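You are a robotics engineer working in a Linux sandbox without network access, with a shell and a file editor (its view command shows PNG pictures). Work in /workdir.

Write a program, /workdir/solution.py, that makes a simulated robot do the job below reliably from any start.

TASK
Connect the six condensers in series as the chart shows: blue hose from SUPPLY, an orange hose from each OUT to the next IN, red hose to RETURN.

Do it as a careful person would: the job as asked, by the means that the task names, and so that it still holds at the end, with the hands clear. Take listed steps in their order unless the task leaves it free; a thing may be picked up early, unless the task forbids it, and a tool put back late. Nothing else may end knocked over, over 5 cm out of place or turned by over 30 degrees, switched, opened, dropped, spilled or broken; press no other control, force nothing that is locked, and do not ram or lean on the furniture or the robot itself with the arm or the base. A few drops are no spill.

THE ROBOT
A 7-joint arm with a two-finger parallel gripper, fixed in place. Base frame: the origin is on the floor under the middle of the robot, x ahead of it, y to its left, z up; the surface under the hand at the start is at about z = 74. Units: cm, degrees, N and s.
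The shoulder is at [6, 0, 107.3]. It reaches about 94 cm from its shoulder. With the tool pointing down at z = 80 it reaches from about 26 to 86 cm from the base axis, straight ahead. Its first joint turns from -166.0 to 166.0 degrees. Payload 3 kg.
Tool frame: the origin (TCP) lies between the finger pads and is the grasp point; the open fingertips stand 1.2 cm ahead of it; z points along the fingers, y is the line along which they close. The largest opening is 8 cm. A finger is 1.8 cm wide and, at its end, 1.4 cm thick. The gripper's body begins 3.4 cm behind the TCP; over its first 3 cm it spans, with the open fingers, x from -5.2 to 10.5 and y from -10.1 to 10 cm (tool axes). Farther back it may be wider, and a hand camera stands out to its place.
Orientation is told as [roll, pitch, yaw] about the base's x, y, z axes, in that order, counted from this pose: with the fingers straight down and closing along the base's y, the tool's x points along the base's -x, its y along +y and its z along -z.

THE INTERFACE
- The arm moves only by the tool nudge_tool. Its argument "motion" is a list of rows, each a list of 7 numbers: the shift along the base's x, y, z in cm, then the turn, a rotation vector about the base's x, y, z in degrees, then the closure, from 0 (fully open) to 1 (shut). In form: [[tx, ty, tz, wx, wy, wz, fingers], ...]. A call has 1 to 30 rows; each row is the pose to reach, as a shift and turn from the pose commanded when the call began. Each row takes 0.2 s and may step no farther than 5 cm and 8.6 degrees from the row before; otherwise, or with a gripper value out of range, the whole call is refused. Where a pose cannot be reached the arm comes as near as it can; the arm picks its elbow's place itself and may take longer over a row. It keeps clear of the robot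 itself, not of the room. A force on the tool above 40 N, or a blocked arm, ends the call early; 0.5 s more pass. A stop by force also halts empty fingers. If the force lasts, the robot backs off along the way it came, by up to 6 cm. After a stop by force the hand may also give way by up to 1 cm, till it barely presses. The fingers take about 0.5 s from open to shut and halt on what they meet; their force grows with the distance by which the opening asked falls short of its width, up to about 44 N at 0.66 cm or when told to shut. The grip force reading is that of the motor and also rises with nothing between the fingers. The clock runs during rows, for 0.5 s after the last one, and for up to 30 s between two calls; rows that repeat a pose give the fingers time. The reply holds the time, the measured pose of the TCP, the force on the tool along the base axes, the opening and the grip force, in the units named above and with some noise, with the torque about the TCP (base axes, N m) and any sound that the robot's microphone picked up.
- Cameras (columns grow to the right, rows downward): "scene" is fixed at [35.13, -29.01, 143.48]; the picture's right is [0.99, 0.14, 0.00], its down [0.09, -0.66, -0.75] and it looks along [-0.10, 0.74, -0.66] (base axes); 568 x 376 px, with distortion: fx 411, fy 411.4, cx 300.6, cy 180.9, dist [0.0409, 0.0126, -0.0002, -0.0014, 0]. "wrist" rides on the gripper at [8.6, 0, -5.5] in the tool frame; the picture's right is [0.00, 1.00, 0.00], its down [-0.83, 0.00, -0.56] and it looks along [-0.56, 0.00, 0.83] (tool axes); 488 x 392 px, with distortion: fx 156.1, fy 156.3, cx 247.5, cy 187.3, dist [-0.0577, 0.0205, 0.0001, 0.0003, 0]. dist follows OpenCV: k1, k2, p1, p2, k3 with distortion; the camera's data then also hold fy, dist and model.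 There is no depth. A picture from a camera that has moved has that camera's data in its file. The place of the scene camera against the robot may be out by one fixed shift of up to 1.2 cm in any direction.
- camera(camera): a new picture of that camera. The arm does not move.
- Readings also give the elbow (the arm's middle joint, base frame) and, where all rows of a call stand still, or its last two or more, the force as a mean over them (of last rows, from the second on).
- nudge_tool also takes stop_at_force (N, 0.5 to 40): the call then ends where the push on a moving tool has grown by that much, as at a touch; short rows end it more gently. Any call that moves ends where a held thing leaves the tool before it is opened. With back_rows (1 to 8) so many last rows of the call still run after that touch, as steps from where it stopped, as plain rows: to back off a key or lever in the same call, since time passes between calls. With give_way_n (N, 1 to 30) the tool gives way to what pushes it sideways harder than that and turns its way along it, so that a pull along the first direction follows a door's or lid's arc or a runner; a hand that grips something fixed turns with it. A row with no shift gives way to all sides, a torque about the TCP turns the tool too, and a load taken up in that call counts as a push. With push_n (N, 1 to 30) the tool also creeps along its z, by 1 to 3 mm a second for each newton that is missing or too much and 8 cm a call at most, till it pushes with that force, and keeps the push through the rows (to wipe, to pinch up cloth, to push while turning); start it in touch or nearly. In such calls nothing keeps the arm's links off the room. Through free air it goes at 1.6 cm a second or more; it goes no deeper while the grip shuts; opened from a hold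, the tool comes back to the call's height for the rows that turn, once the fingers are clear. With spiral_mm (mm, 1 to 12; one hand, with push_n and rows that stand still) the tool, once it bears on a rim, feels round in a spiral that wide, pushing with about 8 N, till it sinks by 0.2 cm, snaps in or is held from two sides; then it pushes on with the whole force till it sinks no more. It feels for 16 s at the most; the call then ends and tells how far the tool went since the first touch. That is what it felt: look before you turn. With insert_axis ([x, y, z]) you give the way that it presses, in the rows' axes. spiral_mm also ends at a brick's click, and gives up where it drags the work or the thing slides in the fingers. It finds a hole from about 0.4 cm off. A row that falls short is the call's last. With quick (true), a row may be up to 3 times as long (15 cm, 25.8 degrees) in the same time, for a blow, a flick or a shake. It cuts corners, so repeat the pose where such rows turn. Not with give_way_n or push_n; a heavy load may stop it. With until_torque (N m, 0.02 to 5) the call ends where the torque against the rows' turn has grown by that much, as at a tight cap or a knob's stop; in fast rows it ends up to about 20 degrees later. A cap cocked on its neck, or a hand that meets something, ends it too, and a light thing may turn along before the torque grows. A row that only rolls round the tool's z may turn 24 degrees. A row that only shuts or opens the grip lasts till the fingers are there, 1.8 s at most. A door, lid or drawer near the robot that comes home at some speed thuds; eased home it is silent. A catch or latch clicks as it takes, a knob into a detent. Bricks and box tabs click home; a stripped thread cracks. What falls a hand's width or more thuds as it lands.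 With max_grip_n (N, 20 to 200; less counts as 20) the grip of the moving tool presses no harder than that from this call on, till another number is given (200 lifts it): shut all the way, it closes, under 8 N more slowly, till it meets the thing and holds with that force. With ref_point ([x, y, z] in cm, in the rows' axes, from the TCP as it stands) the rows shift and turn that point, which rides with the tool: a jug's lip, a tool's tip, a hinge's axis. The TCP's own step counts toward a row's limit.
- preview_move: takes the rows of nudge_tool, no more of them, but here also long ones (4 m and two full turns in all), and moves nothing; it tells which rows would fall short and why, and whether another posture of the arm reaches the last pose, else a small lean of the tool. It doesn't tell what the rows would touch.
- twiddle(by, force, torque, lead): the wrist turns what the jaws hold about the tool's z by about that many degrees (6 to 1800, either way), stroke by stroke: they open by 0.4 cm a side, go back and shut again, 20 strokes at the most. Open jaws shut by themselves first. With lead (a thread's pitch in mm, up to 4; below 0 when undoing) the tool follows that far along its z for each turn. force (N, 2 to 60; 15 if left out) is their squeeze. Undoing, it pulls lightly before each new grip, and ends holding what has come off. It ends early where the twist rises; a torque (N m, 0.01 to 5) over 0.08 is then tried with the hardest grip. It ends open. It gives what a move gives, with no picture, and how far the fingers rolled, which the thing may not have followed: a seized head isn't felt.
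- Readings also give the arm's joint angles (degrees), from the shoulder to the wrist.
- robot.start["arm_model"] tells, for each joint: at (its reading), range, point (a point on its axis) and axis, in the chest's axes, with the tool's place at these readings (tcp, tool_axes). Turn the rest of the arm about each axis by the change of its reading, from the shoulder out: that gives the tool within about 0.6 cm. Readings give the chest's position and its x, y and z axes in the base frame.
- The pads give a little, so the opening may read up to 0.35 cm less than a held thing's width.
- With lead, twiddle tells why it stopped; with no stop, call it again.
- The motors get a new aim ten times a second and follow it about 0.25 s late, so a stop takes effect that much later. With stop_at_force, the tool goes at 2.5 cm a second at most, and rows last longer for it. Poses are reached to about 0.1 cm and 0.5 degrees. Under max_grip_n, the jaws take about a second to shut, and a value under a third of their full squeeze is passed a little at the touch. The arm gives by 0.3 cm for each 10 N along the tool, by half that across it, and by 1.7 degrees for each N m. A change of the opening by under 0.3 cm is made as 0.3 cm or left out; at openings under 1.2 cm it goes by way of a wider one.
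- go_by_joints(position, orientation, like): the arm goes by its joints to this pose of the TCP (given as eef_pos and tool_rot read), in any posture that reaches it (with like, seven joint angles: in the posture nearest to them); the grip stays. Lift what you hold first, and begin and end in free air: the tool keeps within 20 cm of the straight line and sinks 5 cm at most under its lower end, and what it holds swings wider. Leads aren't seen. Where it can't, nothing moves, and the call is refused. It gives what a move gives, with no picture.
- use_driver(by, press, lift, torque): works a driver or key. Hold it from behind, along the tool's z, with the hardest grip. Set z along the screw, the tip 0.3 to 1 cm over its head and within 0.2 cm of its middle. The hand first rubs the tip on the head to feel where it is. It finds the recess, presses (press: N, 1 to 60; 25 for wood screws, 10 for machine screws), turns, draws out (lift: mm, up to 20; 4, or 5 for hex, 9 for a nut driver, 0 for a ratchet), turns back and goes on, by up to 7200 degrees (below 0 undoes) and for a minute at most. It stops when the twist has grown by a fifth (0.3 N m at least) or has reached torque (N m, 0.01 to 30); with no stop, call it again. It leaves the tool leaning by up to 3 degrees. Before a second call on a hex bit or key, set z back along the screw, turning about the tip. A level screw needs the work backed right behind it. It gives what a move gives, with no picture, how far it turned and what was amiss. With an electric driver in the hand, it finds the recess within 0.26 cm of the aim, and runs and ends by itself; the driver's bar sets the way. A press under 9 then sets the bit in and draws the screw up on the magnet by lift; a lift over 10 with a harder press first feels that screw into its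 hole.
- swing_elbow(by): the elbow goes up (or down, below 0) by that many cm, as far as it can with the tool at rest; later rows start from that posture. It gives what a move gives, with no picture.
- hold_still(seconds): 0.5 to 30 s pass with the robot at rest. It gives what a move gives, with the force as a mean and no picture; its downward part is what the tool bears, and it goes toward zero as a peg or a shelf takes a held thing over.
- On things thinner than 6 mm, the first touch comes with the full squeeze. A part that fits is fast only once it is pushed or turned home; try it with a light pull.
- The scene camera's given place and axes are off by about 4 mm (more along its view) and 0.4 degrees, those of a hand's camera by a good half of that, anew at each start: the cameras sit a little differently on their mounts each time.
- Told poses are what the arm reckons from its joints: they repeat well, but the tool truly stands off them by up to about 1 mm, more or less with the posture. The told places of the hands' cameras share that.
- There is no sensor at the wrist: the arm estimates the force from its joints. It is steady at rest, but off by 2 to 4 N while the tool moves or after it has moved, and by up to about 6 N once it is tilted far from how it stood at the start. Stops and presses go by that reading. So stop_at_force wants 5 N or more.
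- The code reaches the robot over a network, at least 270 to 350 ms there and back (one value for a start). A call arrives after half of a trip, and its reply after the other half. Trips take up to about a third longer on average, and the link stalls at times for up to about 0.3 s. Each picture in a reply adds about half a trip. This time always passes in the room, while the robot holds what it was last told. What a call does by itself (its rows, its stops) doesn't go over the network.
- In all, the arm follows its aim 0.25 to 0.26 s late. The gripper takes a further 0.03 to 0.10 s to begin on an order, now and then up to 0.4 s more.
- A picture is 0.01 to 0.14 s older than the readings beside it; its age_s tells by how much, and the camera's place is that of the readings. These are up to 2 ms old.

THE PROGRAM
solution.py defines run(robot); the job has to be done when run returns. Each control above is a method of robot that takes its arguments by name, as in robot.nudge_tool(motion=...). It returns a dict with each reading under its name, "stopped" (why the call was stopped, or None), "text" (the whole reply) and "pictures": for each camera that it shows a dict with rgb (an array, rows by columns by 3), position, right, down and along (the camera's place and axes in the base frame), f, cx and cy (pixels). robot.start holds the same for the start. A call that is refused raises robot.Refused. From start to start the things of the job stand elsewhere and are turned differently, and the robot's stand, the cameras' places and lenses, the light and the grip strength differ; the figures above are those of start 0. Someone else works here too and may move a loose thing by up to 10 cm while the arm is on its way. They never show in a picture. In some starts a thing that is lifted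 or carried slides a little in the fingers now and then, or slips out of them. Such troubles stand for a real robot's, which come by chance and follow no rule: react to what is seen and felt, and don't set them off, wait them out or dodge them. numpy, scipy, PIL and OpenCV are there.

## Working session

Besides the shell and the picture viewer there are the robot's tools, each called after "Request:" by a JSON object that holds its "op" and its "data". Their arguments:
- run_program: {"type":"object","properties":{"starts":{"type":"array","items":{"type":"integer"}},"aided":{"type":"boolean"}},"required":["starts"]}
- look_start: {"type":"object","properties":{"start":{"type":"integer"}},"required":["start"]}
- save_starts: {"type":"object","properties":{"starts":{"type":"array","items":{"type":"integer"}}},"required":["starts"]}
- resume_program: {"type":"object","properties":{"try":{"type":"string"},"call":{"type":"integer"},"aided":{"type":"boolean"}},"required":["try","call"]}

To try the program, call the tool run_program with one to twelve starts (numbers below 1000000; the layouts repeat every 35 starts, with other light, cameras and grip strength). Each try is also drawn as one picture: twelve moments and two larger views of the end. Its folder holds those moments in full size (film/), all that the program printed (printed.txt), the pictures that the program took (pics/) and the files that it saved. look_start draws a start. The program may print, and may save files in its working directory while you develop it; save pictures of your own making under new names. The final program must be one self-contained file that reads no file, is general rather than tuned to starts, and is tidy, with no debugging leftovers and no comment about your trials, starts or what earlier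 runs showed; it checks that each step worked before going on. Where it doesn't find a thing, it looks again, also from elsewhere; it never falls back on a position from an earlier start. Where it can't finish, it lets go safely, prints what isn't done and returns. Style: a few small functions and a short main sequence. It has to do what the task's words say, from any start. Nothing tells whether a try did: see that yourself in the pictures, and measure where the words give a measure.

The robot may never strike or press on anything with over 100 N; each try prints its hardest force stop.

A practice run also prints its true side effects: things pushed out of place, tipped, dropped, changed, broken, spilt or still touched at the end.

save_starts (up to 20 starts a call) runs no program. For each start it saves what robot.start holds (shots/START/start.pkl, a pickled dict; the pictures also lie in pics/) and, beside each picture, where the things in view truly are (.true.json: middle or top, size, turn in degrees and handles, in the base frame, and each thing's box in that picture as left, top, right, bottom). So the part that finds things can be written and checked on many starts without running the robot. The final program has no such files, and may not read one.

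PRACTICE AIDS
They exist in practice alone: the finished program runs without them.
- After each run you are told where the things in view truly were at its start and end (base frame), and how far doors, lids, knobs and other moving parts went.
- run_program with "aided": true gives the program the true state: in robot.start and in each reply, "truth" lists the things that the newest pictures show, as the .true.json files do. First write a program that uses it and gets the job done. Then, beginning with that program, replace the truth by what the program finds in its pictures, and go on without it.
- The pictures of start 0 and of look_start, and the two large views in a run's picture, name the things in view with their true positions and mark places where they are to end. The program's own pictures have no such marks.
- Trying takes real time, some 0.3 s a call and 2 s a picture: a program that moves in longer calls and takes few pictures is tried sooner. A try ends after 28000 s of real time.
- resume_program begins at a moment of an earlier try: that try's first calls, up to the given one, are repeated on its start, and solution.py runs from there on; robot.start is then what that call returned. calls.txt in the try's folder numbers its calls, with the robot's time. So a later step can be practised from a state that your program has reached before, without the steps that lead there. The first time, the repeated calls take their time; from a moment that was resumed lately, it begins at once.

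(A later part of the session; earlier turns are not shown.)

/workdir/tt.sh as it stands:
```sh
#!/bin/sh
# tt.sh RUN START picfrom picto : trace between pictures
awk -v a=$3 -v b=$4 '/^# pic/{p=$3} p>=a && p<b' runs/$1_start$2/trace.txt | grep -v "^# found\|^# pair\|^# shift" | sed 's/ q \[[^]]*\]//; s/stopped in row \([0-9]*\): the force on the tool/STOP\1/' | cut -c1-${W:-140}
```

```bash
cd /workdir && W=220 ./tt.sh 025 1 73 116 | grep -v "^t .* e 0.[01][0-9] 0.[0-9] F \[-\?[0-5], -\?[0-5], -\?[0-5]\] g 1.3" | grep -v "^# pic" | head -150
```

```text
# choices [(12.84, False, [-8.0, -23.0, -4.0]), (14.22, False, [49.0, -19.0, -4.0]), (12.31, False, [44.0, -9.0, -4.0]), (14.87, False, [39.0, -8.0, -4.0])]
# free place [1.49, 12.11, -10.52, -9.06, 0.0]
# drag 1.44 [46.61, -12.48, -0.67] 0.0 [36.77, -20.81, -0.67] 2.6
t 643.4 [46.6, -12.5, 7.31] e 0.03 0.4 F [0, -1, 1] g 2.58 0  
t 646.9 [46.62, -12.89, 1.1] e 0.08 0.4 F [-1, -1, 1] g 2.58 0  
t 648.3 [46.54, -12.65, -0.13] e 0.07 0.0 F [0, -2, 1] g 2.58 0  
t 649.5 [46.62, -12.45, -0.65] e 0.04 0.0 F [-1, -1, 1] g 2.58 0  
t 651.3 [46.63, -12.47, -0.64] e 0.02 0.0 F [-1, -1, 1] g 0.0 0  
t 652.9 [46.63, -12.47, -0.64] e 0.00 0.0 F [-1, -1, 1] g 2.2 0  
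t 655.1 [46.64, -12.53, 7.33] e 0.07 0.0 F [0, -2, -1] g 2.2 0  
# choices [(12.69, False, [-8.0, -23.0, -4.0]), (13.79, False, [49.0, -19.0, -4.0]), (12.49, True, [49.0, -19.0, -4.0]), (12.09, True, [44.0, -18.0, -4.0]), (10.86, False, [43.0, -9.0, -4.0])]
# free place [0.57, 14.95, -1.63, -8.52, 0.0]
# drag 3.07 [40.29, -7.36, 0.37] 0.0 [38.46, -15.6, 0.37] 2.6
t 688.8 [-4.99, -13.92, 12.99] e 0.01 0.0 F [-1, -2, 1] g 2.6 0  
t 690.6 [10.09, -13.6, 12.74] e 0.08 0.4 F [-1, -2, 0] g 2.6 0  
t 692.4 [25.22, -13.33, 12.31] e 0.04 0.6 F [-2, -1, 0] g 2.6 0  
t 694.2 [40.26, -13.0, 11.98] e 0.04 0.6 F [-2, -2, 0] g 2.6 0  
t 695.4 [40.25, -7.33, 8.37] e 0.06 0.5 F [-1, -2, 0] g 2.6 0  
t 699.0 [40.57, -7.99, 2.04] e 0.07 0.3 F [-1, -1, 0] g 2.6 0  
t 700.4 [40.34, -7.61, 0.95] e 0.04 0.1 F [0, -2, 1] g 2.6 0  
t 701.8 [40.28, -7.37, 0.36] e 0.02 0.1 F [-1, -2, 0] g 2.6 0  
t 704.2 [40.29, -7.38, 0.38] e 0.02 0.1 F [-1, -2, 1] g 0.53 22  
t 708.8 [38.31, -15.49, -2.84] e 0.54 0.5 F [-2, -1, 14] g 0.54 22  
t 710.0 [38.38, -15.57, -2.95] e 1.10 0.3 F [-1, -2, 2] g 0.54 21  STOP2 changed by as much as was asked; the commanded pose now lies on the row's line, as far along as the tool got
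t 711.6 [38.38, -15.57, -2.93] e 0.02 0.0 F [-1, -2, 0] g 2.24 0  
t 713.8 [38.41, -15.61, 5.12] e 0.07 0.1 F [1, -2, -1] g 2.24 0  
# EV J-63>-59
# choices [(12.8, False, [-8.0, -23.0, -4.0]), (13.53, False, [49.0, -19.0, -4.0]), (12.27, True, [49.0, -19.0, -4.0]), (12.01, True, [44.0, -18.0, -4.0]), (9.57, False, [39.0, -17.0, -4.0])]
# free place [0.2, 29.15, 0.37, -1.19, 0.0]
# drag 1.95 [39.92, -11.42, -3.92] 0.0 [38.59, -12.38, -3.14] 2.4
t 752.3 [-5.0, -14.05, 12.96] e 0.01 0.1 F [-1, -2, 0] g 2.44 0  
t 754.1 [10.08, -13.69, 12.67] e 0.03 0.5 F [-3, -1, -1] g 2.44 0  
t 755.9 [25.19, -13.29, 12.34] e 0.06 0.2 F [-2, -2, -1] g 2.44 0  
t 757.7 [40.34, -13.05, 11.96] e 0.09 0.5 F [-2, -1, 0] g 2.44 0  
t 759.1 [40.23, -11.5, 4.86] e 0.05 0.1 F [-1, -1, 2] g 2.44 0  
t 762.6 [40.34, -12.01, -1.37] e 0.04 0.5 F [-1, -2, -1] g 2.44 0  
t 764.0 [40.3, -11.7, -2.55] e 0.02 0.1 F [-1, 0, 1] g 2.44 0  
t 767.3 [40.28, -11.4, -3.49] e 0.13 0.0 F [0, -2, 1] g 2.44 0  STOP12 changed by as much as was asked; the commanded pose now lies on the row's line, as far along as the tool got
# touch 0.37
t 768.5 [40.3, -11.4, -3.41] e 0.03 0.1 F [-1, -2, 0] g 2.44 0  
t 770.8 [40.3, -11.4, -3.41] e 0.00 0.0 F [-1, -2, 0] g 0.53 22  
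t 774.0 [38.57, -12.38, -2.86] e 0.03 0.2 F [0, -1, 0] g 0.53 22  
t 775.2 [38.58, -12.4, -3.45] e 0.09 0.0 F [-1, -2, 2] g 0.53 22  
t 776.8 [38.57, -12.43, -3.51] e 0.07 0.3 F [-1, -1, 2] g 2.22 0  
t 779.0 [38.53, -12.44, 4.45] e 0.06 0.0 F [-1, -1, -1] g 2.23 0  
# choices [(12.84, False, [-8.0, -23.0, -4.0]), (13.67, False, [49.0, -19.0, -4.0]), (12.39, True, [49.0, -19.0, -4.0]), (11.98, True, [44.0, -18.0, -4.0]), (10.47, False, [40.0, -18.0, -4.0])]
# free place [0.64, 15.15, -3.71, -5.26, 0.0]
# drag 1.79 [38.66, -12.63, -4.0] 0.0 [34.14, -17.72, -3.4] 2.4
t 817.3 [-5.03, -13.89, 12.95] e 0.01 0.1 F [0, -1, 0] g 2.42 0  
t 819.9 [9.56, -13.58, 12.63] e 0.08 0.1 F [-2, -1, -2] g 2.42 0  
t 821.6 [24.3, -13.34, 12.34] e 0.04 0.4 F [-3, -2, 0] g 2.42 0  
t 823.5 [39.02, -12.98, 12.06] e 0.07 0.3 F [-1, -1, 1] g 2.42 0  
t 825.6 [38.95, -12.53, 4.58] e 0.05 0.2 F [-2, -1, 0] g 2.42 0  
t 829.1 [39.06, -12.57, -1.6] e 0.06 0.5 F [-1, -1, 1] g 2.42 0  
t 830.5 [39.02, -12.52, -2.77] e 0.04 0.1 F [0, -1, 1] g 2.42 0  
t 833.7 [38.97, -12.53, -3.56] e 0.33 0.1 F [-1, -1, 1] g 2.42 0  STOP12 changed by as much as was asked; the commanded pose now lies on the row's line, as far along as the tool got
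# touch 0.17
t 834.9 [38.97, -12.53, -3.45] e 0.01 0.1 F [-1, 0, 0] g 2.42 0  
t 836.5 [38.97, -12.53, -3.45] e 0.00 0.0 F [-1, 0, 0] g 0.51 35  
t 840.9 [34.27, -17.71, -2.72] e 0.15 0.2 F [3, -1, 6] g 0.53 22  
t 842.2 [34.2, -17.71, -2.75] e 0.75 0.1 F [-1, -2, 4] g 0.53 23  STOP2 changed by as much as was asked; the commanded pose now lies on the row's line, as far along as the tool got
t 848.8 [34.2, -17.74, -2.82] e 0.08 0.0 F [-2, -1, 2] g 2.22 0  
t 851.0 [34.14, -17.74, 5.14] e 0.07 0.1 F [0, -2, 0] g 2.23 0  
# choices [(12.78, False, [-8.0, -23.0, -4.0]), (13.71, False, [49.0, -19.0, -4.0]), (12.43, True, [49.0, -19.0, -4.0]), (12.02, True, [45.0, -18.0, -4.0]), (7.67, False, [39.0, -21.0, -4.0])]
# free place [0.58, -87.13, -1.31, -0.84, 0.0]
# drag 0.88 [38.81, -21.16, -3.57] 0.78 [37.5, -22.26, -3.15] 2.6
t 885.2 [-5.01, -14.01, 12.93] e 0.01 0.1 F [-1, -2, 0] g 2.63 0  
t 887.2 [9.66, -16.39, 12.68] e 0.06 0.3 F [-2, -1, 0] g 2.63 0  
t 889.8 [24.42, -18.75, 12.23] e 0.10 0.3 F [-2, -2, 0] g 2.63 0  
t 891.6 [39.04, -21.18, 11.96] e 0.05 0.2 F [-1, -1, 0] g 2.63 0  
t 893.2 [39.0, -21.13, 4.89] e 0.08 0.2 F [-2, -2, 2] g 2.63 0  
t 896.8 [39.98, -21.23, -1.58] e 0.05 0.2 F [-2, -3, 1] g 2.63 0  
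t 898.2 [39.44, -21.19, -2.65] e 0.06 0.4 F [-1, -3, 0] g 2.63 0  
t 899.6 [39.06, -21.2, -3.17] e 0.04 0.0 F [0, -1, 0] g 2.63 0  
t 901.2 [39.07, -21.21, -3.16] e 0.01 0.0 F [0, -1, 0] g 1.21 18  
t 906.0 [37.54, -22.21, -2.94] e 0.06 0.5 F [-1, -1, 0] g 1.22 18  
t 907.4 [37.42, -22.23, -3.22] e 0.43 0.1 F [0, -1, 1] g 1.22 18  STOP2 changed by as much as was asked; the commanded pose now lies on the row's line, as far along as the tool got
t 909.0 [37.44, -22.25, -3.22] e 0.03 0.5 F [0, 0, 1] g 2.21 0  
t 911.1 [37.44, -22.28, 4.75] e 0.04 0.1 F [-1, -1, 0] g 2.22 0  
t 914.5 [37.47, -22.08, 5.94] e 6.07 0.4 F [-2, 0, 0] g 1.32 0  stopped in row 1: the arm was blocked (arm near the robot's body); the commanded pose is now the measured one
# EV J-45>-43
# EV J-63>-59
# choices [(12.81, False, [-8.0, -23.0, -4.0]), (14.05, False, [49.0, -19.0, -4.0]), (12.5, True, [49.0, -19.0, -4.0]), (11.44, False, [38.0, -22.0, -4.0])]
# free place [0.9, -25.9, -7.45, -1.25, 0.0]
# short would fall short: row 1 (row 1: joint 6, 7 at its end (1 is at the shoulder); short by 1.3 cm and 3.0 degrees; another posture of the arm reaches the last pose)
# drag 2.18 [40.01, -17.29, 1.98] 0.0 [33.96, -19.35, 1.98] 2.6
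t 951.1 [-4.97, -14.02, 12.93] e 0.05 0.3 F [-1, -1, 0] g 2.62 0  
t 953.0 [9.99, -15.1, 12.65] e 0.04 0.1 F [0, -1, 0] g 2.62 0  
# EV J-63>-59
t 954.6 [10.04, -15.16, 12.66] e 0.07 0.3 F [-1, -2, 0] g 2.62 0  
t 956.5 [24.96, -16.13, 12.24] e 0.11 0.5 F [-1, -2, -1] g 2.62 0  
t 958.5 [40.05, -17.32, 12.03] e 0.05 0.4 F [-1, -2, 0] g 2.62 0  
t 959.5 [39.99, -17.32, 9.99] e 0.03 0.3 F [0, -2, 0] g 2.62 0  
t 963.2 [39.73, -18.51, 3.25] e 0.05 0.4 F [0, -2, 0] g 2.62 0  
t 964.6 [39.91, -17.77, 2.36] e 0.07 0.1 F [-1, -2, 1] g 2.62 0  
t 966.0 [39.97, -17.29, 2.04] e 0.06 0.0 F [-1, -3, 0] g 2.62 0  
t 967.8 [39.97, -17.25, 2.02] e 0.05 0.5 F [-1, -4, 0] g 0.51 22  
t 970.6 [36.09, -18.2, 7.27] e 10.85 16.5 F [1, -1, -1] g 0.51 23  
t 972.6 [35.88, -18.6, 4.92] e 9.17 0.7 F [0, -1, 0] g 0.51 22  
t 974.3 [35.87, -18.6, 4.92] e 0.01 0.0 F [0, -1, 0] g 2.22 0  
t 976.5 [35.9, -18.61, 12.97] e 0.06 0.1 F [0, -1, -2] g 2.21 0  
# EV J-80>-98
# EV J-63>-98
# choices [(12.78, False, [-8.0, -23.0, -4.0]), (13.45, False, [49.0, -19.0, -4.0]), (12.16, True, [49.0, -19.0, -4.0]), (11.9, True, [45.0, -18.0, -4.0]), (10.58, False, [35.0, -18.0, -3.0])]
# free place [0.29, -41.14, 0.65, -1.51, 0.0]
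# drag 2.27 [35.35, -18.49, -2.82] 0.76 [36.15, -20.13, -2.27] 2.6
t 1015.2 [-5.0, -14.02, 12.96] e 0.02 0.0 F [0, -1, -1] g 2.61 0  
t 1017.2 [15.35, -16.21, 12.56] e 0.12 0.3 F [-1, -1, 0] g 2.61 0  
t 1020.0 [35.45, -18.51, 11.98] e 0.11 0.1 F [-1, -1, 0] g 2.61 0  
t 1021.9 [35.6, -18.46, 5.76] e 0.07 0.2 F [-2, -2, 0] g 2.61 0  
t 1025.5 [36.14, -18.51, -0.52] e 0.06 0.3 F [0, -1, 3] g 2.61 0  
t 1026.9 [35.79, -18.5, -1.64] e 0.07 0.5 F [0, -1, 4] g 2.6 0  
t 1028.6 [35.61, -18.47, -1.96] e 0.32 0.0 F [-1, -1, 5] g 2.59 0  STOP3 changed by as much as was asked; the commanded pose now lies on the row's line, as far along as the tool got
t 1030.4 [35.65, -18.55, -2.07] e 0.15 0.4 F [-2, -1, 0] g 1.22 19  
t 1034.2 [35.4, -20.01, -1.9] e 1.03 0.3 F [-2, -1, 2] g 1.22 19  STOP14 passed its limit at 40 N (the readings are from after the stop); the commanded pose is now the measured one
t 1035.4 [35.48, -20.0, -1.9] e 1.55 0.1 F [-1, -1, 3] g 1.22 19  STOP2 changed by as much as was asked; the commanded pose now lies on the row's line, as far along as the tool got
t 1037.4 [35.36, -20.02, -1.99] e 0.15 0.1 F [-1, -1, 1] g 2.22 0  
t 1039.6 [35.33, -20.03, 6.04] e 0.04 0.0 F [0, -2, -2] g 2.22 0  
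# choices [(12.77, False, [-8.0, -23.0, -4.0]), (13.67, False, [49.0, -19.0, -4.0]), (12.37, True, [49.0, -19.0, -4.0]), (11.98, True, [45.0, -18.0, -4.0]), (9.11, False, [36.0, -20.0, -2.0]), (8.57, True, [36.0, -20.0, 
# grasp (0.22, [36.0, -20.23, -1.61], [-0.31, -0.03, -0.95], [0.24, 0.51, -0.83], 2.6, False)
t 1073.6 [-4.98, -13.98, 13.0] e 0.05 0.2 F [-1, -1, 0] g 2.62 0  
t 1075.6 [14.69, -18.94, 12.52] e 0.05 0.2 F [-1, -2, 0] g 2.62 0  
t 1077.6 [34.33, -23.82, 11.97] e 0.04 0.3 F [-1, -2, 0] g 2.62 0  
t 1079.0 [34.34, -23.75, 4.16] e 0.06 0.3 F [-1, -1, 1] g 2.62 0  
t 1081.6 [35.27, -21.75, 0.91] e 0.04 0.3 F [-2, -2, 1] g 2.62 0  
```

```bash
cd /workdir && cat sv.py sp.py; python3 sv.py 025 1/69 1/75 1/81 1/87 1/93 1/99 1/105 1/111 && echo ok
```

```text
from off import *
ims=[]
for a in sys.argv[2:]:
    s,i=a.split('/')
    L,bench,view=getrun(f'runs/{sys.argv[1]}_start{s}')
    im=view(int(i)).picture['rgb'][:330].copy(); cv2.putText(im,a,(3,14),0,.5,(255,255,0),1); ims.append(im[::-1,::-1] if 0 else im)
save('v/a.png',grid(ims,3))
from off import *
# spin of the couplings near the ports over time
L,bench,view=getrun(f'runs/{sys.argv[1]}_start{sys.argv[2]}')
for i in range(int(sys.argv[3]),int(sys.argv[4])+1):
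    out=[]
    for t in L[i]['truth'] or []:
        if t['name']=='hose coupling':
            c=bench.from_base(t['centre'])
            if c[1]>-9 or c[2]>-2: out.append((f1(c,1),round(t['yaw']-bench.yaw),round(t['tilt'])))
    print(i,L[i]['t'],f1(L[i]['at'],1),out)
ok
```

```bash
cd /workdir && python3 sv.py 025 1/69 1/74 1/80 1/86 1/92 1/98 1/104 1/110 1/116 && echo ok
```

```text
ok
```

View /workdir/v/a.png

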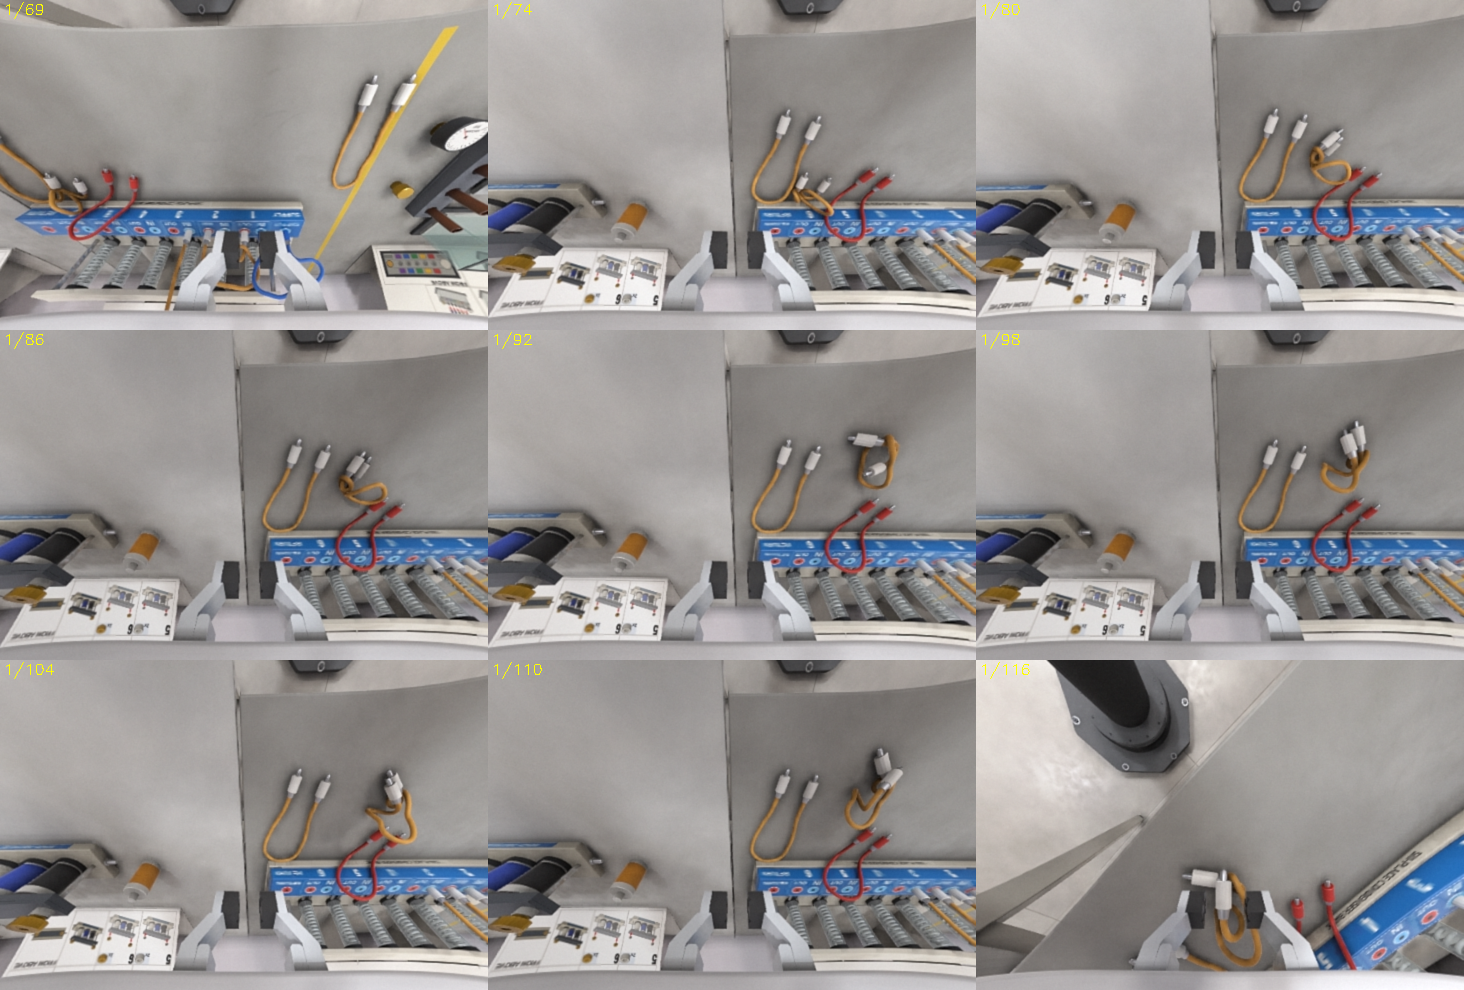

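```bash
cd /workdir && W=200 ./tt.sh 025 57 53 66 | grep -v "^# pic" | grep -v "g 1.3[0-9]* 0" | head -70; python3 sv.py 025 57/48 57/49 57/54 57/55 57/60 57/66 57/72 57/76 57/80
```

```text
# choices [(11.31, False, [7.0, -17.0, -4.0]), (10.44, True, [7.0, -17.0, -4.0]), (12.83, False, [-7.0, -25.0, -4.0]), (9.5, False, [46.0, -18.0, -4.0]), (11.53, False, [50.0, -8.0, -4.0])]
# free place [0.06, -7.77, 0.1, -0.44, 0.0]
# drag 1.41 [44.89, -15.69, -1.56] 0.0 [45.25, -16.14, -1.56] 2.6
t 488.0 [55.0, -17.0, 12.99] e 0.02 0.5 F [0, -1, 2] g 2.58 0  
t 489.8 [44.87, -15.71, 11.97] e 0.05 0.2 F [-2, 1, 0] g 2.58 0  
t 491.1 [44.97, -15.68, 6.48] e 0.08 0.3 F [-2, -1, 1] g 2.58 0  
t 494.7 [44.42, -16.41, -0.0] e 0.02 0.2 F [-1, 0, 1] g 2.58 0  
t 496.1 [44.64, -15.93, -1.01] e 0.10 0.0 F [-1, -1, 2] g 2.58 0  
t 497.6 [44.99, -15.64, -1.56] e 0.10 0.1 F [-2, -1, 2] g 2.58 0  
t 499.9 [44.96, -15.64, -1.55] e 0.03 0.1 F [-2, -1, 2] g 0.51 21  
t 503.2 [44.59, -16.16, -2.81] e 0.85 0.2 F [-2, -1, 4] g 0.51 21  STOP12 passed its limit at 40 N (the readings are from after the stop); the commanded pose is now the measured one
t 504.5 [44.54, -16.16, -2.85] e 1.39 0.1 F [-2, 0, 3] g 0.51 21  STOP2 changed by as much as was asked; the commanded pose now lies on the row's line, as far along as the tool got
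t 506.1 [44.93, -16.16, -2.58] e 0.47 0.4 F [4, 0, 8] g 2.08 0  
t 508.3 [44.61, -16.2, 5.03] e 0.51 0.5 F [-1, 0, 1] g 2.21 0  
# choices [(11.25, False, [7.0, -17.0, -4.0]), (10.29, True, [7.0, -17.0, -4.0]), (12.91, False, [-7.0, -25.0, -4.0]), (9.23, False, [48.0, -18.0, -4.0]), (11.11, False, [50.0, -8.0, -4.0])]
# free place [0.79, 32.08, 4.97, -4.17, 0.0]
# drag 0.8 [47.53, -17.83, -4.03] 0.78 [52.51, -21.98, -3.43] 2.6
t 551.6 [-4.99, -14.09, 13.04] e 0.07 0.3 F [-1, -1, 1] g 2.61 0  
t 553.7 [12.51, -15.36, 12.7] e 0.03 0.4 F [-1, -1, 1] g 2.61 0  
t 555.7 [30.07, -16.61, 12.36] e 0.06 0.4 F [0, 0, 0] g 2.61 0  
t 557.7 [47.44, -17.89, 11.96] e 0.13 0.3 F [0, 0, 2] g 2.61 0  
t 559.1 [47.58, -17.75, 4.55] e 0.08 0.3 F [-1, -2, 0] g 2.61 0  
t 562.6 [47.62, -17.75, -1.62] e 0.04 0.2 F [-2, 0, 2] g 2.61 0  
t 564.0 [47.54, -17.85, -2.7] e 0.14 0.1 F [0, -1, 5] g 2.62 0  
t 566.1 [47.6, -17.78, -2.97] e 0.96 0.4 F [-1, -2, 4] g 2.64 0  STOP7 changed by as much as was asked; the commanded pose now lies on the row's line, as far along as the tool got
# touch -0.46
t 567.3 [47.6, -17.79, -2.92] e 0.05 0.1 F [-1, -1, 3] g 2.62 1  
t 569.8 [47.6, -17.76, -2.34] e 0.58 0.5 F [-2, -2, 13] g 0.59 21 thud 
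t 574.0 [52.47, -22.06, -2.27] e 0.62 0.4 F [-1, 0, 3] g 0.51 18  
t 575.0 [52.46, -21.91, -2.28] e 0.12 0.1 F [0, 1, 3] g 0.51 18  
t 576.6 [52.46, -21.92, -2.29] e 0.01 0.4 F [0, 0, 2] g 2.22 0  
t 578.8 [52.43, -22.02, 5.6] e 0.15 0.1 F [-2, 0, 0] g 2.22 0  
# choices [(11.29, False, [7.0, -17.0, -4.0]), (10.4, True, [7.0, -17.0, -4.0]), (10.89, True, [1.0, -14.0, -4.0]), (12.85, False, [-7.0, -25.0, -4.0]), (9.16, False, [49.0, -9.0, -4.0])]
# free place [0.46, -34.19, 0.18, -7.6, 0.0]
# drag 0.28 [49.32, -8.9, -4.08] 0.7 [49.49, -16.46, -3.48] 2.6
t 612.2 [-5.0, -14.02, 13.02] e 0.02 0.1 F [0, -1, 1] g 2.62 0  
t 614.4 [13.14, -13.76, 12.75] e 0.11 0.2 F [-1, 0, 1] g 2.62 0  
t 616.4 [31.14, -13.3, 12.29] e 0.08 0.4 F [0, -1, 1] g 2.62 0  
t 618.4 [49.37, -12.96, 12.04] e 0.10 0.2 F [-1, 0, 1] g 2.62 0  
t 619.8 [49.22, -8.88, 4.48] e 0.08 0.2 F [0, -1, 2] g 2.62 0  
t 623.3 [49.2, -8.83, -1.67] e 0.04 0.3 F [0, 1, 2] g 2.62 0  
t 624.8 [49.27, -8.89, -2.86] e 0.05 0.1 F [-1, -1, 2] g 2.62 0  
t 627.6 [49.31, -8.81, -3.48] e 0.51 0.1 F [-1, -1, 2] g 2.62 0  STOP10 changed by as much as was asked; the commanded pose now lies on the row's line, as far along as the tool got
# touch -0.0
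t 628.9 [49.3, -8.81, -3.38] e 0.01 0.1 F [0, -1, 2] g 2.62 0  
t 630.5 [49.31, -8.82, -3.41] e 0.03 0.0 F [-1, -1, 2] g 1.22 16  
t 634.1 [49.47, -16.43, -2.34] e 0.34 0.3 F [-5, -1, 9] g 1.2 19  
t 635.4 [49.51, -16.44, -2.42] e 0.96 0.1 F [-1, 1, 1] g 1.2 20  STOP2 changed by as much as was asked; the commanded pose now lies on the row's line, as far along as the tool got
t 637.0 [49.46, -16.45, -2.41] e 0.05 0.5 F [-1, 0, 0] g 2.21 0  
t 639.2 [49.51, -16.48, 5.56] e 0.07 0.0 F [-1, 0, 0] g 2.21 0  
t 640.7 [54.98, -16.98, 13.06] e 0.06 0.1 F [-1, 0, 1] g 1.28 0  
t 641.9 [54.96, -16.97, 13.03] e 0.06 0.3 F [-2, 0, 0] g 1.28 0  
```

View /workdir/v/a.png

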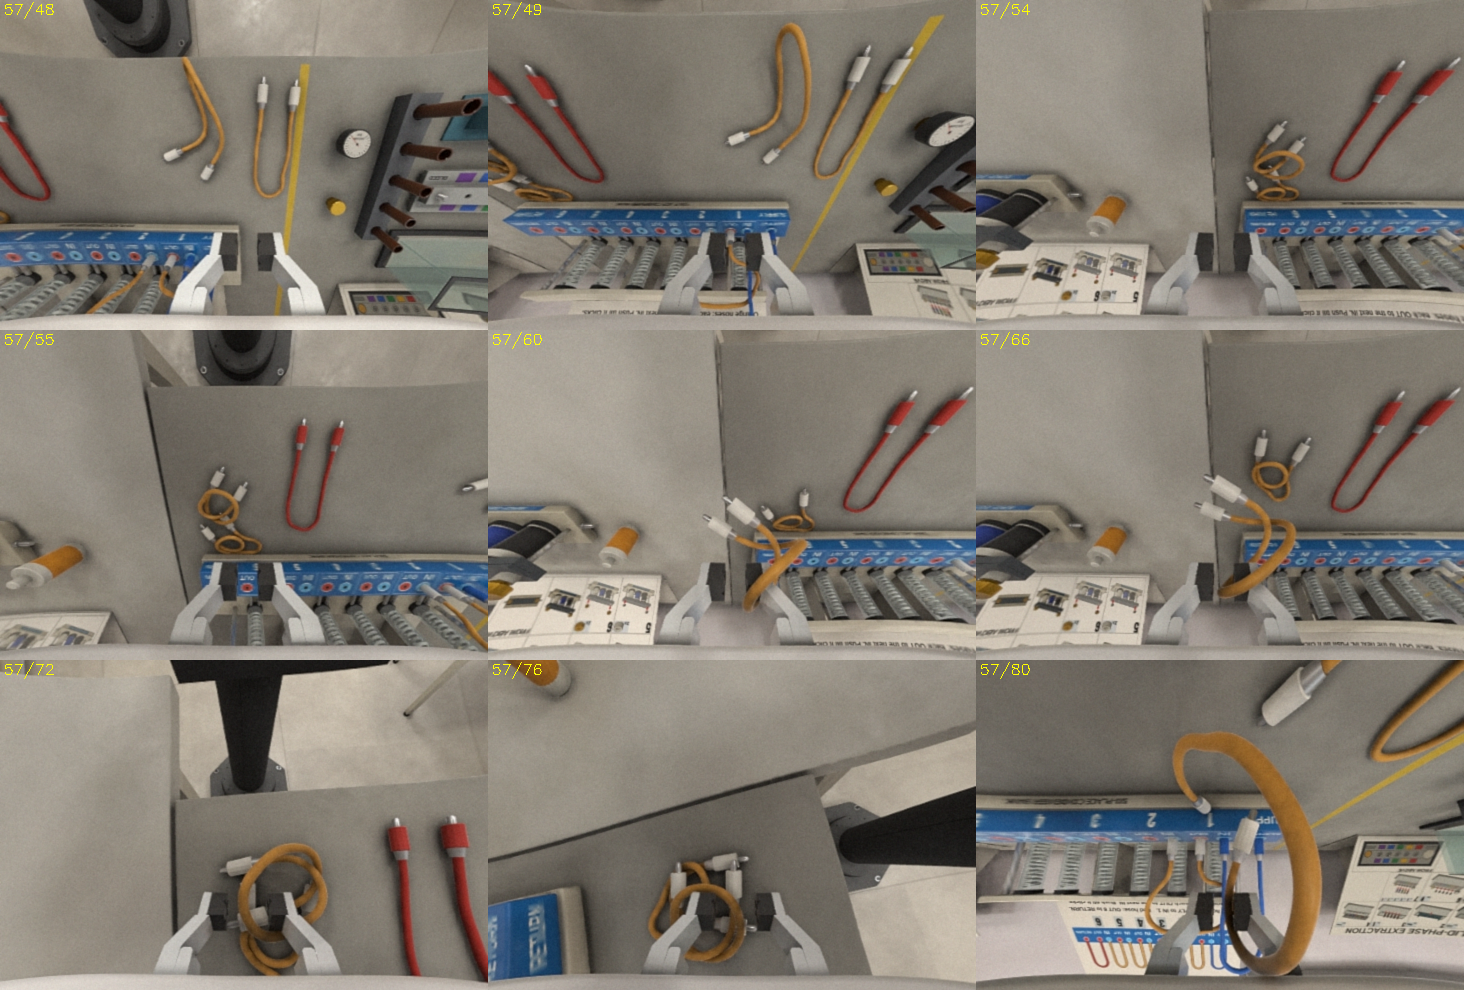

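```bash
cd /workdir && cat sz.py; python3 sv.py 025 9/68 9/73 9/74 9/75 9/79 9/80 9/85 9/116 9/117 ; W=150 ./tt.sh 025 9 72 86 | grep -v "g 1.3[0-9]* 0" | head -70
```

```text
from off import *
ims=[]
for a in sys.argv[2:]:
    s,i=a.split('/')
    L,bench,view=getrun(f'runs/{sys.argv[1]}_start{s}')
    i=int(i); im=view(i).picture['rgb'][190:330,165:345]; im=cv2.resize(im,None,fx=1.6,fy=1.6,interpolation=cv2.INTER_CUBIC); cv2.putText(im,a,(3,14),0,.5,(255,255,0),1); ims.append(im)
    T=sorted([(bench.from_base(t['centre'])-L[i]['at'])@L[i]['frame'] for t in L[i]['truth'] or [] if t['name']=='hose coupling'],key=np.linalg.norm)
    if T: cv2.putText(im,str(f1(T[0],1)),(70,14),0,.5,(255,255,0),1)
save('v/a.png',grid(ims,5))
# pic 72 wall 1321
# choices [(10.84, False, [18.0, -22.0, -4.0]), (9.69, True, [18.0, -22.0, -4.0]), (9.46, True, [15.0, -21.0, -4.0]), (6.26, False, [-0.0, -20.0, -4.0
# grasp (0.63, [3.97, -18.01, -3.25], [0.26, -0.63, -0.73], [0.01, -0.02, -1.0], 2.6, True)
t 738.4 [55.01, -16.98, 13.0] e 0.01 0.1 F [2, 1, 1] g 2.61 0  
t 740.2 [37.98, -17.32, 12.61] e 0.07 0.1 F [0, 0, 0] g 2.61 0  
t 742.1 [20.98, -17.58, 12.35] e 0.05 0.4 F [1, 1, 0] g 2.61 0  
t 744.0 [3.84, -17.92, 12.05] e 0.08 0.3 F [1, -1, 1] g 2.61 0  
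t 745.4 [3.89, -17.87, 3.64] e 0.11 0.4 F [1, -1, 2] g 2.61 0  
t 748.1 [3.94, -17.88, -0.21] e 0.09 0.3 F [2, 1, 0] g 2.61 0  
# pic 73 wall 1397
# close [4.23, -18.62, -4.13] [0.38, -0.92, 0.02] -> [4.23, -18.62, -4.14] [0.38, -0.92, 0.03] [4.25, -18.64, -3.87] 0.88
t 750.4 [3.94, -17.97, -1.46] e 0.02 0.4 F [2, 1, -1] g 2.61 0  
t 752.0 [3.92, -17.99, -2.65] e 0.05 0.5 F [1, 1, -1] g 2.61 0  
t 753.8 [3.91, -17.96, -2.77] e 1.00 0.0 F [2, 0, 0] g 2.61 0  STOP5 changed by as much as was asked; the commanded pose now lies on the row's line, a
# touch -0.5
t 755.1 [3.92, -17.97, -2.76] e 0.09 0.0 F [2, 0, -1] g 2.61 0  
t 756.8 [3.99, -18.0, -2.76] e 0.08 0.0 F [2, 1, -1] g 1.16 18  
t 758.4 [3.99, -18.0, -2.76] e 0.00 0.0 F [1, 1, 0] g 1.09 36  
# held [-0.48, 0.0, 1.46] [0.74, -0.0, 0.67]
# pic 74 wall 1427
# in hand [-0.48, 0.0, 1.46] [0.74, -0.0, 0.67] -> [-0.45, -0.03, 1.46] 48.55 1.03
# EV out2.6/48
t 760.5 [3.98, -17.99, -2.76] e 0.01 0.0 F [1, 1, 0] g 2.61 0  
t 762.1 [3.99, -17.97, -1.46] e 0.04 0.4 F [2, 0, 1] g 2.61 0  
t 763.7 [3.95, -17.96, -2.65] e 0.05 0.1 F [1, 1, 1] g 2.61 0  
t 765.6 [3.92, -17.96, -2.79] e 0.98 0.1 F [1, 1, 2] g 2.61 0  STOP5 changed by as much as was asked; the commanded pose now lies on the row's line, a
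# touch -0.48
t 766.9 [3.98, -18.01, -2.78] e 0.13 0.0 F [1, 1, 1] g 2.61 0  
t 768.6 [4.0, -18.02, -2.78] e 0.01 0.4 F [0, 1, 1] g 1.19 18  
t 769.7 [4.0, -18.02, -2.78] e 0.00 0.0 F [0, 0, 1] g 1.16 36  
# held [-0.44, 0.0, 1.45] [0.75, 0.0, 0.67]
# pic 75 wall 1464
# in hand [-0.44, 0.0, 1.45] [0.75, 0.0, 0.67] -> [-0.48, 0.08, 1.47] 47.51 1.03
# EV out2.7/47
t 771.4 [4.0, -18.0, -2.43] e 0.07 0.0 F [1, 0, 0] g 1.16 36  
t 773.1 [3.98, -17.99, -2.4] e 0.04 0.0 F [1, 0, 0] g 2.64 0  
t 775.4 [3.84, -17.85, 5.6] e 0.06 0.0 F [0, 1, 0] g 2.64 0  
# pic 76 wall 1483
# pic 77 wall 1486
# pic 78 wall 1490
# EV y0/62
# grasp (0.12, [4.41, -17.73, -3.19], [0.19, -0.41, -0.89], [-0.0, 0.02, -1.0], 2.6, True)
t 789.2 [4.42, -17.83, 3.79] e 0.03 0.2 F [1, 1, 0] g 2.64 0  
t 791.9 [4.39, -17.81, -0.23] e 0.06 0.2 F [1, 0, 0] g 2.64 0  
# pic 79 wall 1505
# close [4.71, -18.4, -4.08] [0.4, -0.92, -0.02] -> [4.71, -18.4, -4.05] [0.4, -0.91, 0.01] [4.72, -18.38, -4.07] 0.87
t 794.2 [4.42, -17.69, -1.37] e 0.04 0.4 F [2, 0, 0] g 2.64 0  
t 795.6 [4.36, -17.73, -2.57] e 0.05 0.0 F [2, 0, 1] g 2.64 0  
t 797.8 [4.35, -17.68, -2.78] e 0.90 0.2 F [2, 0, 2] g 2.64 0  STOP6 changed by as much as was asked; the commanded pose now lies on the row's line, a
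# touch -0.4
t 799.1 [4.35, -17.68, -2.77] e 0.09 0.1 F [2, 0, 1] g 2.64 0  
t 801.3 [4.35, -17.68, -2.76] e 0.01 0.1 F [2, 0, 0] g 1.16 21  
t 803.0 [4.35, -17.68, -2.76] e 0.00 0.0 F [2, 0, 0] g 1.12 36  
# held [0.08, -0.0, 1.52] [0.88, -0.0, 0.47]
# pic 80 wall 1526
# in hand [0.08, -0.0, 1.52] [0.88, -0.0, 0.47] -> [0.05, 0.03, 1.53] 63.84 1.03
# EV out2.7/63
t 805.1 [4.35, -17.68, -2.75] e 0.01 0.0 F [2, 0, 0] g 2.61 0  
t 806.8 [4.45, -17.67, -1.35] e 0.08 0.2 F [2, 1, 0] g 2.61 0  
t 808.3 [4.29, -17.62, -2.6] e 0.11 0.1 F [2, 0, 2] g 2.61 0  
t 810.5 [4.33, -17.64, -2.78] e 0.90 0.1 F [2, 1, 2] g 2.61 0  STOP7 changed by as much as was asked; the commanded pose now lies on the row's line, a
# touch -0.4
t 811.8 [4.33, -17.64, -2.76] e 0.08 0.0 F [2, 1, 1] g 2.61 0  
t 813.5 [4.33, -17.65, -2.75] e 0.01 0.4 F [2, 1, 0] g 1.16 17  
t 815.0 [4.32, -17.65, -2.75] e 0.01 0.0 F [2, 1, 0] g 1.12 36  
# held [0.09, -0.0, 1.53] [0.88, 0.0, 0.47]
# pic 81 wall 1552
# in hand [0.09, -0.0, 1.53] [0.88, 0.0, 0.47] -> [0.11, 0.02, 1.55] 64.13 1.03
# EV out2.8/64
t 816.9 [4.39, -17.6, -2.43] e 0.03 0.0 F [1, 1, 0] g 1.12 36  
```

View /workdir/v/a.png

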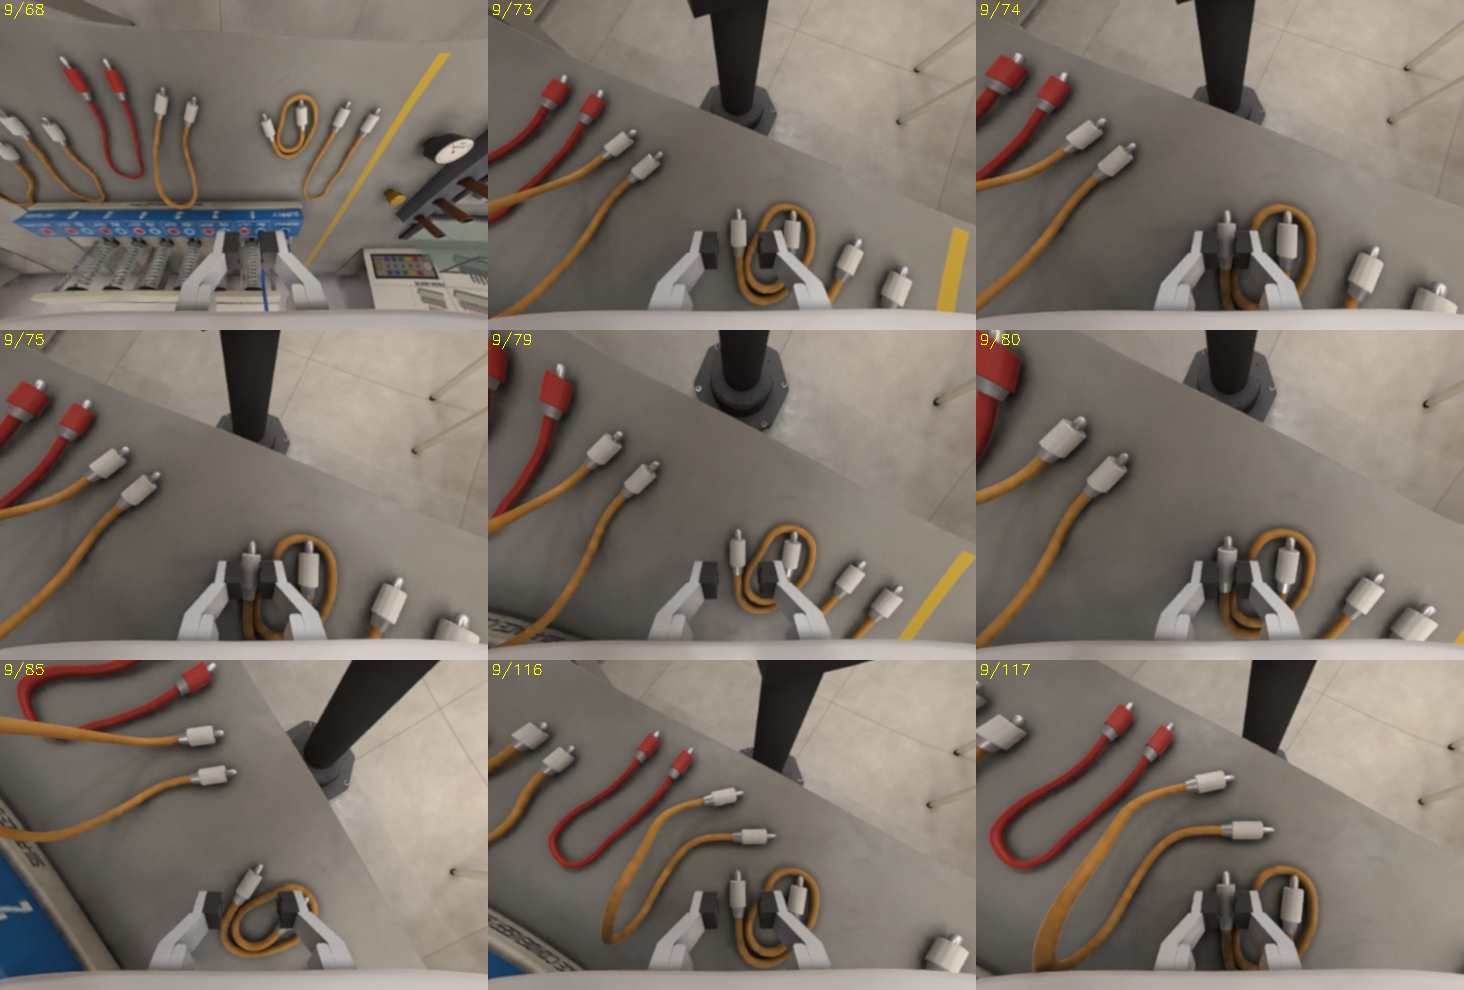

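```bash
cd /workdir && python3 sv.py 025 12/42 12/45 12/46 12/47 12/51 12/52 12/53 12/54 12/56 12/59 12/64 12/67; W=150 ./tt.sh 025 12 50 63 | grep -v "g 1.3[0-9]* 0" | grep -v poke | awk 'NR<22 || NR>60' | head -70
```

```text
# pic 50 wall 1290
t 536.2 [8.12, -10.47, 7.43] e 0.08 0.3 F [0, 2, 0] g 1.43 0  
# pic 51 wall 1294
t 538.5 [16.48, -10.53, 7.53] e 0.04 0.3 F [1, 1, 0] g 1.43 0  
# pic 52 wall 1297
t 540.8 [24.81, -10.53, 7.52] e 0.04 0.3 F [1, 2, 1] g 1.43 0  
# pic 53 wall 1301
t 543.4 [17.8, -10.45, 13.04] e 0.06 0.2 F [0, 1, -1] g 1.43 0  
# pic 54 wall 1304
# EV unplug
t 555.9 [17.8, -12.99, 12.92] e 0.12 0.2 F [1, 1, -1] g 2.63 0  
t 557.7 [11.68, -13.01, 12.01] e 0.02 0.5 F [0, 3, 0] g 2.63 0  
t 559.5 [11.68, -7.27, 1.74] e 0.03 0.4 F [1, 1, 1] g 2.63 0  
t 562.6 [11.8, -2.19, 1.92] e 0.23 0.4 F [0, -1, 5] g 2.63 0  
t 564.1 [11.73, -0.88, 1.9] e 0.15 0.1 F [2, -3, 8] g 2.63 0  
t 565.5 [11.7, -0.32, 1.87] e 0.12 0.1 F [1, -3, 10] g 2.63 0  
t 571.9 [12.03, -0.34, 1.94] e 0.34 0.8 F [7, -1, 10] g 1.34 19  
t 573.5 [11.9, -0.37, 1.93] e 0.13 0.3 F [5, -1, 10] g 1.2 35  
t 577.9 [11.56, -0.18, 10.48] e 0.60 0.5 F [1, 1, -1] g 1.19 35 pop 
# EV p3@@
t 579.0 [11.57, -0.18, 10.45] e 0.03 0.0 F [1, 1, -1] g 1.19 35  
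t 660.9 [9.3, -8.05, 3.52] e 0.06 0.1 F [0, 1, -1] g 1.19 35  
# pic 56 wall 1674
t 664.1 [10.13, -9.04, 3.38] e 0.08 0.3 F [0, 1, 1] g 1.19 35  
t 667.8 [11.93, 0.08, 3.36] e 0.09 0.3 F [1, 3, 0] g 1.19 35  
# pic 57 wall 1696
# in hand [0.01, 0.23, 0.25] [0.69, -0.0, 0.72] -> [-0.22, 0.45, 0.1] 46.69 2.04
t 672.0 [11.98, -14.03, 12.08] e 0.10 0.1 F [0, 2, 1] g 1.19 35  
t 676.6 [49.17, -14.0, 2.37] e 0.10 0.2 F [-1, 1, 0] g 1.19 35  
t 680.2 [49.21, -16.59, -2.62] e 1.12 0.3 F [1, -1, 4] g 1.19 36  STOP7 changed by as much as was asked; the commanded pose now lies on the row's line
t 682.3 [49.27, -16.58, -2.53] e 0.11 0.5 F [1, -1, 4] g 2.38 0  
t 684.6 [49.19, -16.72, 5.21] e 0.30 0.7 F [0, -1, -2] g 2.39 0  
t 686.0 [49.14, -16.7, 12.07] e 0.09 0.0 F [1, 0, -1] g 1.29 0  
t 687.9 [32.73, -15.59, 11.92] e 0.14 0.3 F [-1, 0, 0] g 1.29 0  
t 689.7 [16.24, -14.17, 12.03] e 0.08 0.3 F [1, 2, 0] g 1.29 0  
t 692.3 [-0.36, -12.89, 11.96] e 0.13 0.6 F [2, 1, 0] g 1.29 0  
# EV J63>37
t 692.3 [-0.36, -12.89, 11.96] e 0.13 0.6 F [2, 1, 0] g 1.29 0  
t 693.9 [-0.23, -10.56, 7.5] e 0.09 0.2 F [0, 1, 2] g 1.29 0  
t 695.2 [-0.35, -10.49, 7.51] e 0.05 0.3 F [1, 0, 1] g 1.29 0  
# pic 58 wall 1757
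t 697.4 [8.12, -10.56, 7.53] e 0.11 0.3 F [0, 2, 0] g 1.29 0  
# pic 59 wall 1761
t 699.6 [16.31, -10.45, 7.52] e 0.08 0.2 F [1, 2, 1] g 1.29 0  
# pic 60 wall 1764
t 702.0 [24.73, -10.49, 7.46] e 0.06 0.2 F [-1, 2, 1] g 1.29 0  
# pic 61 wall 1768
t 704.8 [17.63, -10.54, 13.05] e 0.09 0.4 F [0, 1, 0] g 1.29 0  
# pic 62 wall 1772
# EV fetch0 []
t 707.3 [17.7, -13.05, 12.97] e 0.11 0.2 F [0, 1, 0] g 1.29 0  
t 709.0 [6.23, -13.44, 13.08] e 0.12 0.6 F [0, 2, 1] g 1.29 0  
t 710.7 [-4.96, -13.98, 13.06] e 0.07 0.4 F [0, 2, 1] g 1.29 0  
t 711.8 [-4.96, -13.99, 12.94] e 0.08 0.3 F [0, 2, 1] g 1.29 0  
t 713.0 [-5.08, -14.0, 12.94] e 0.10 0.3 F [1, 2, 2] g 1.29 0  
```

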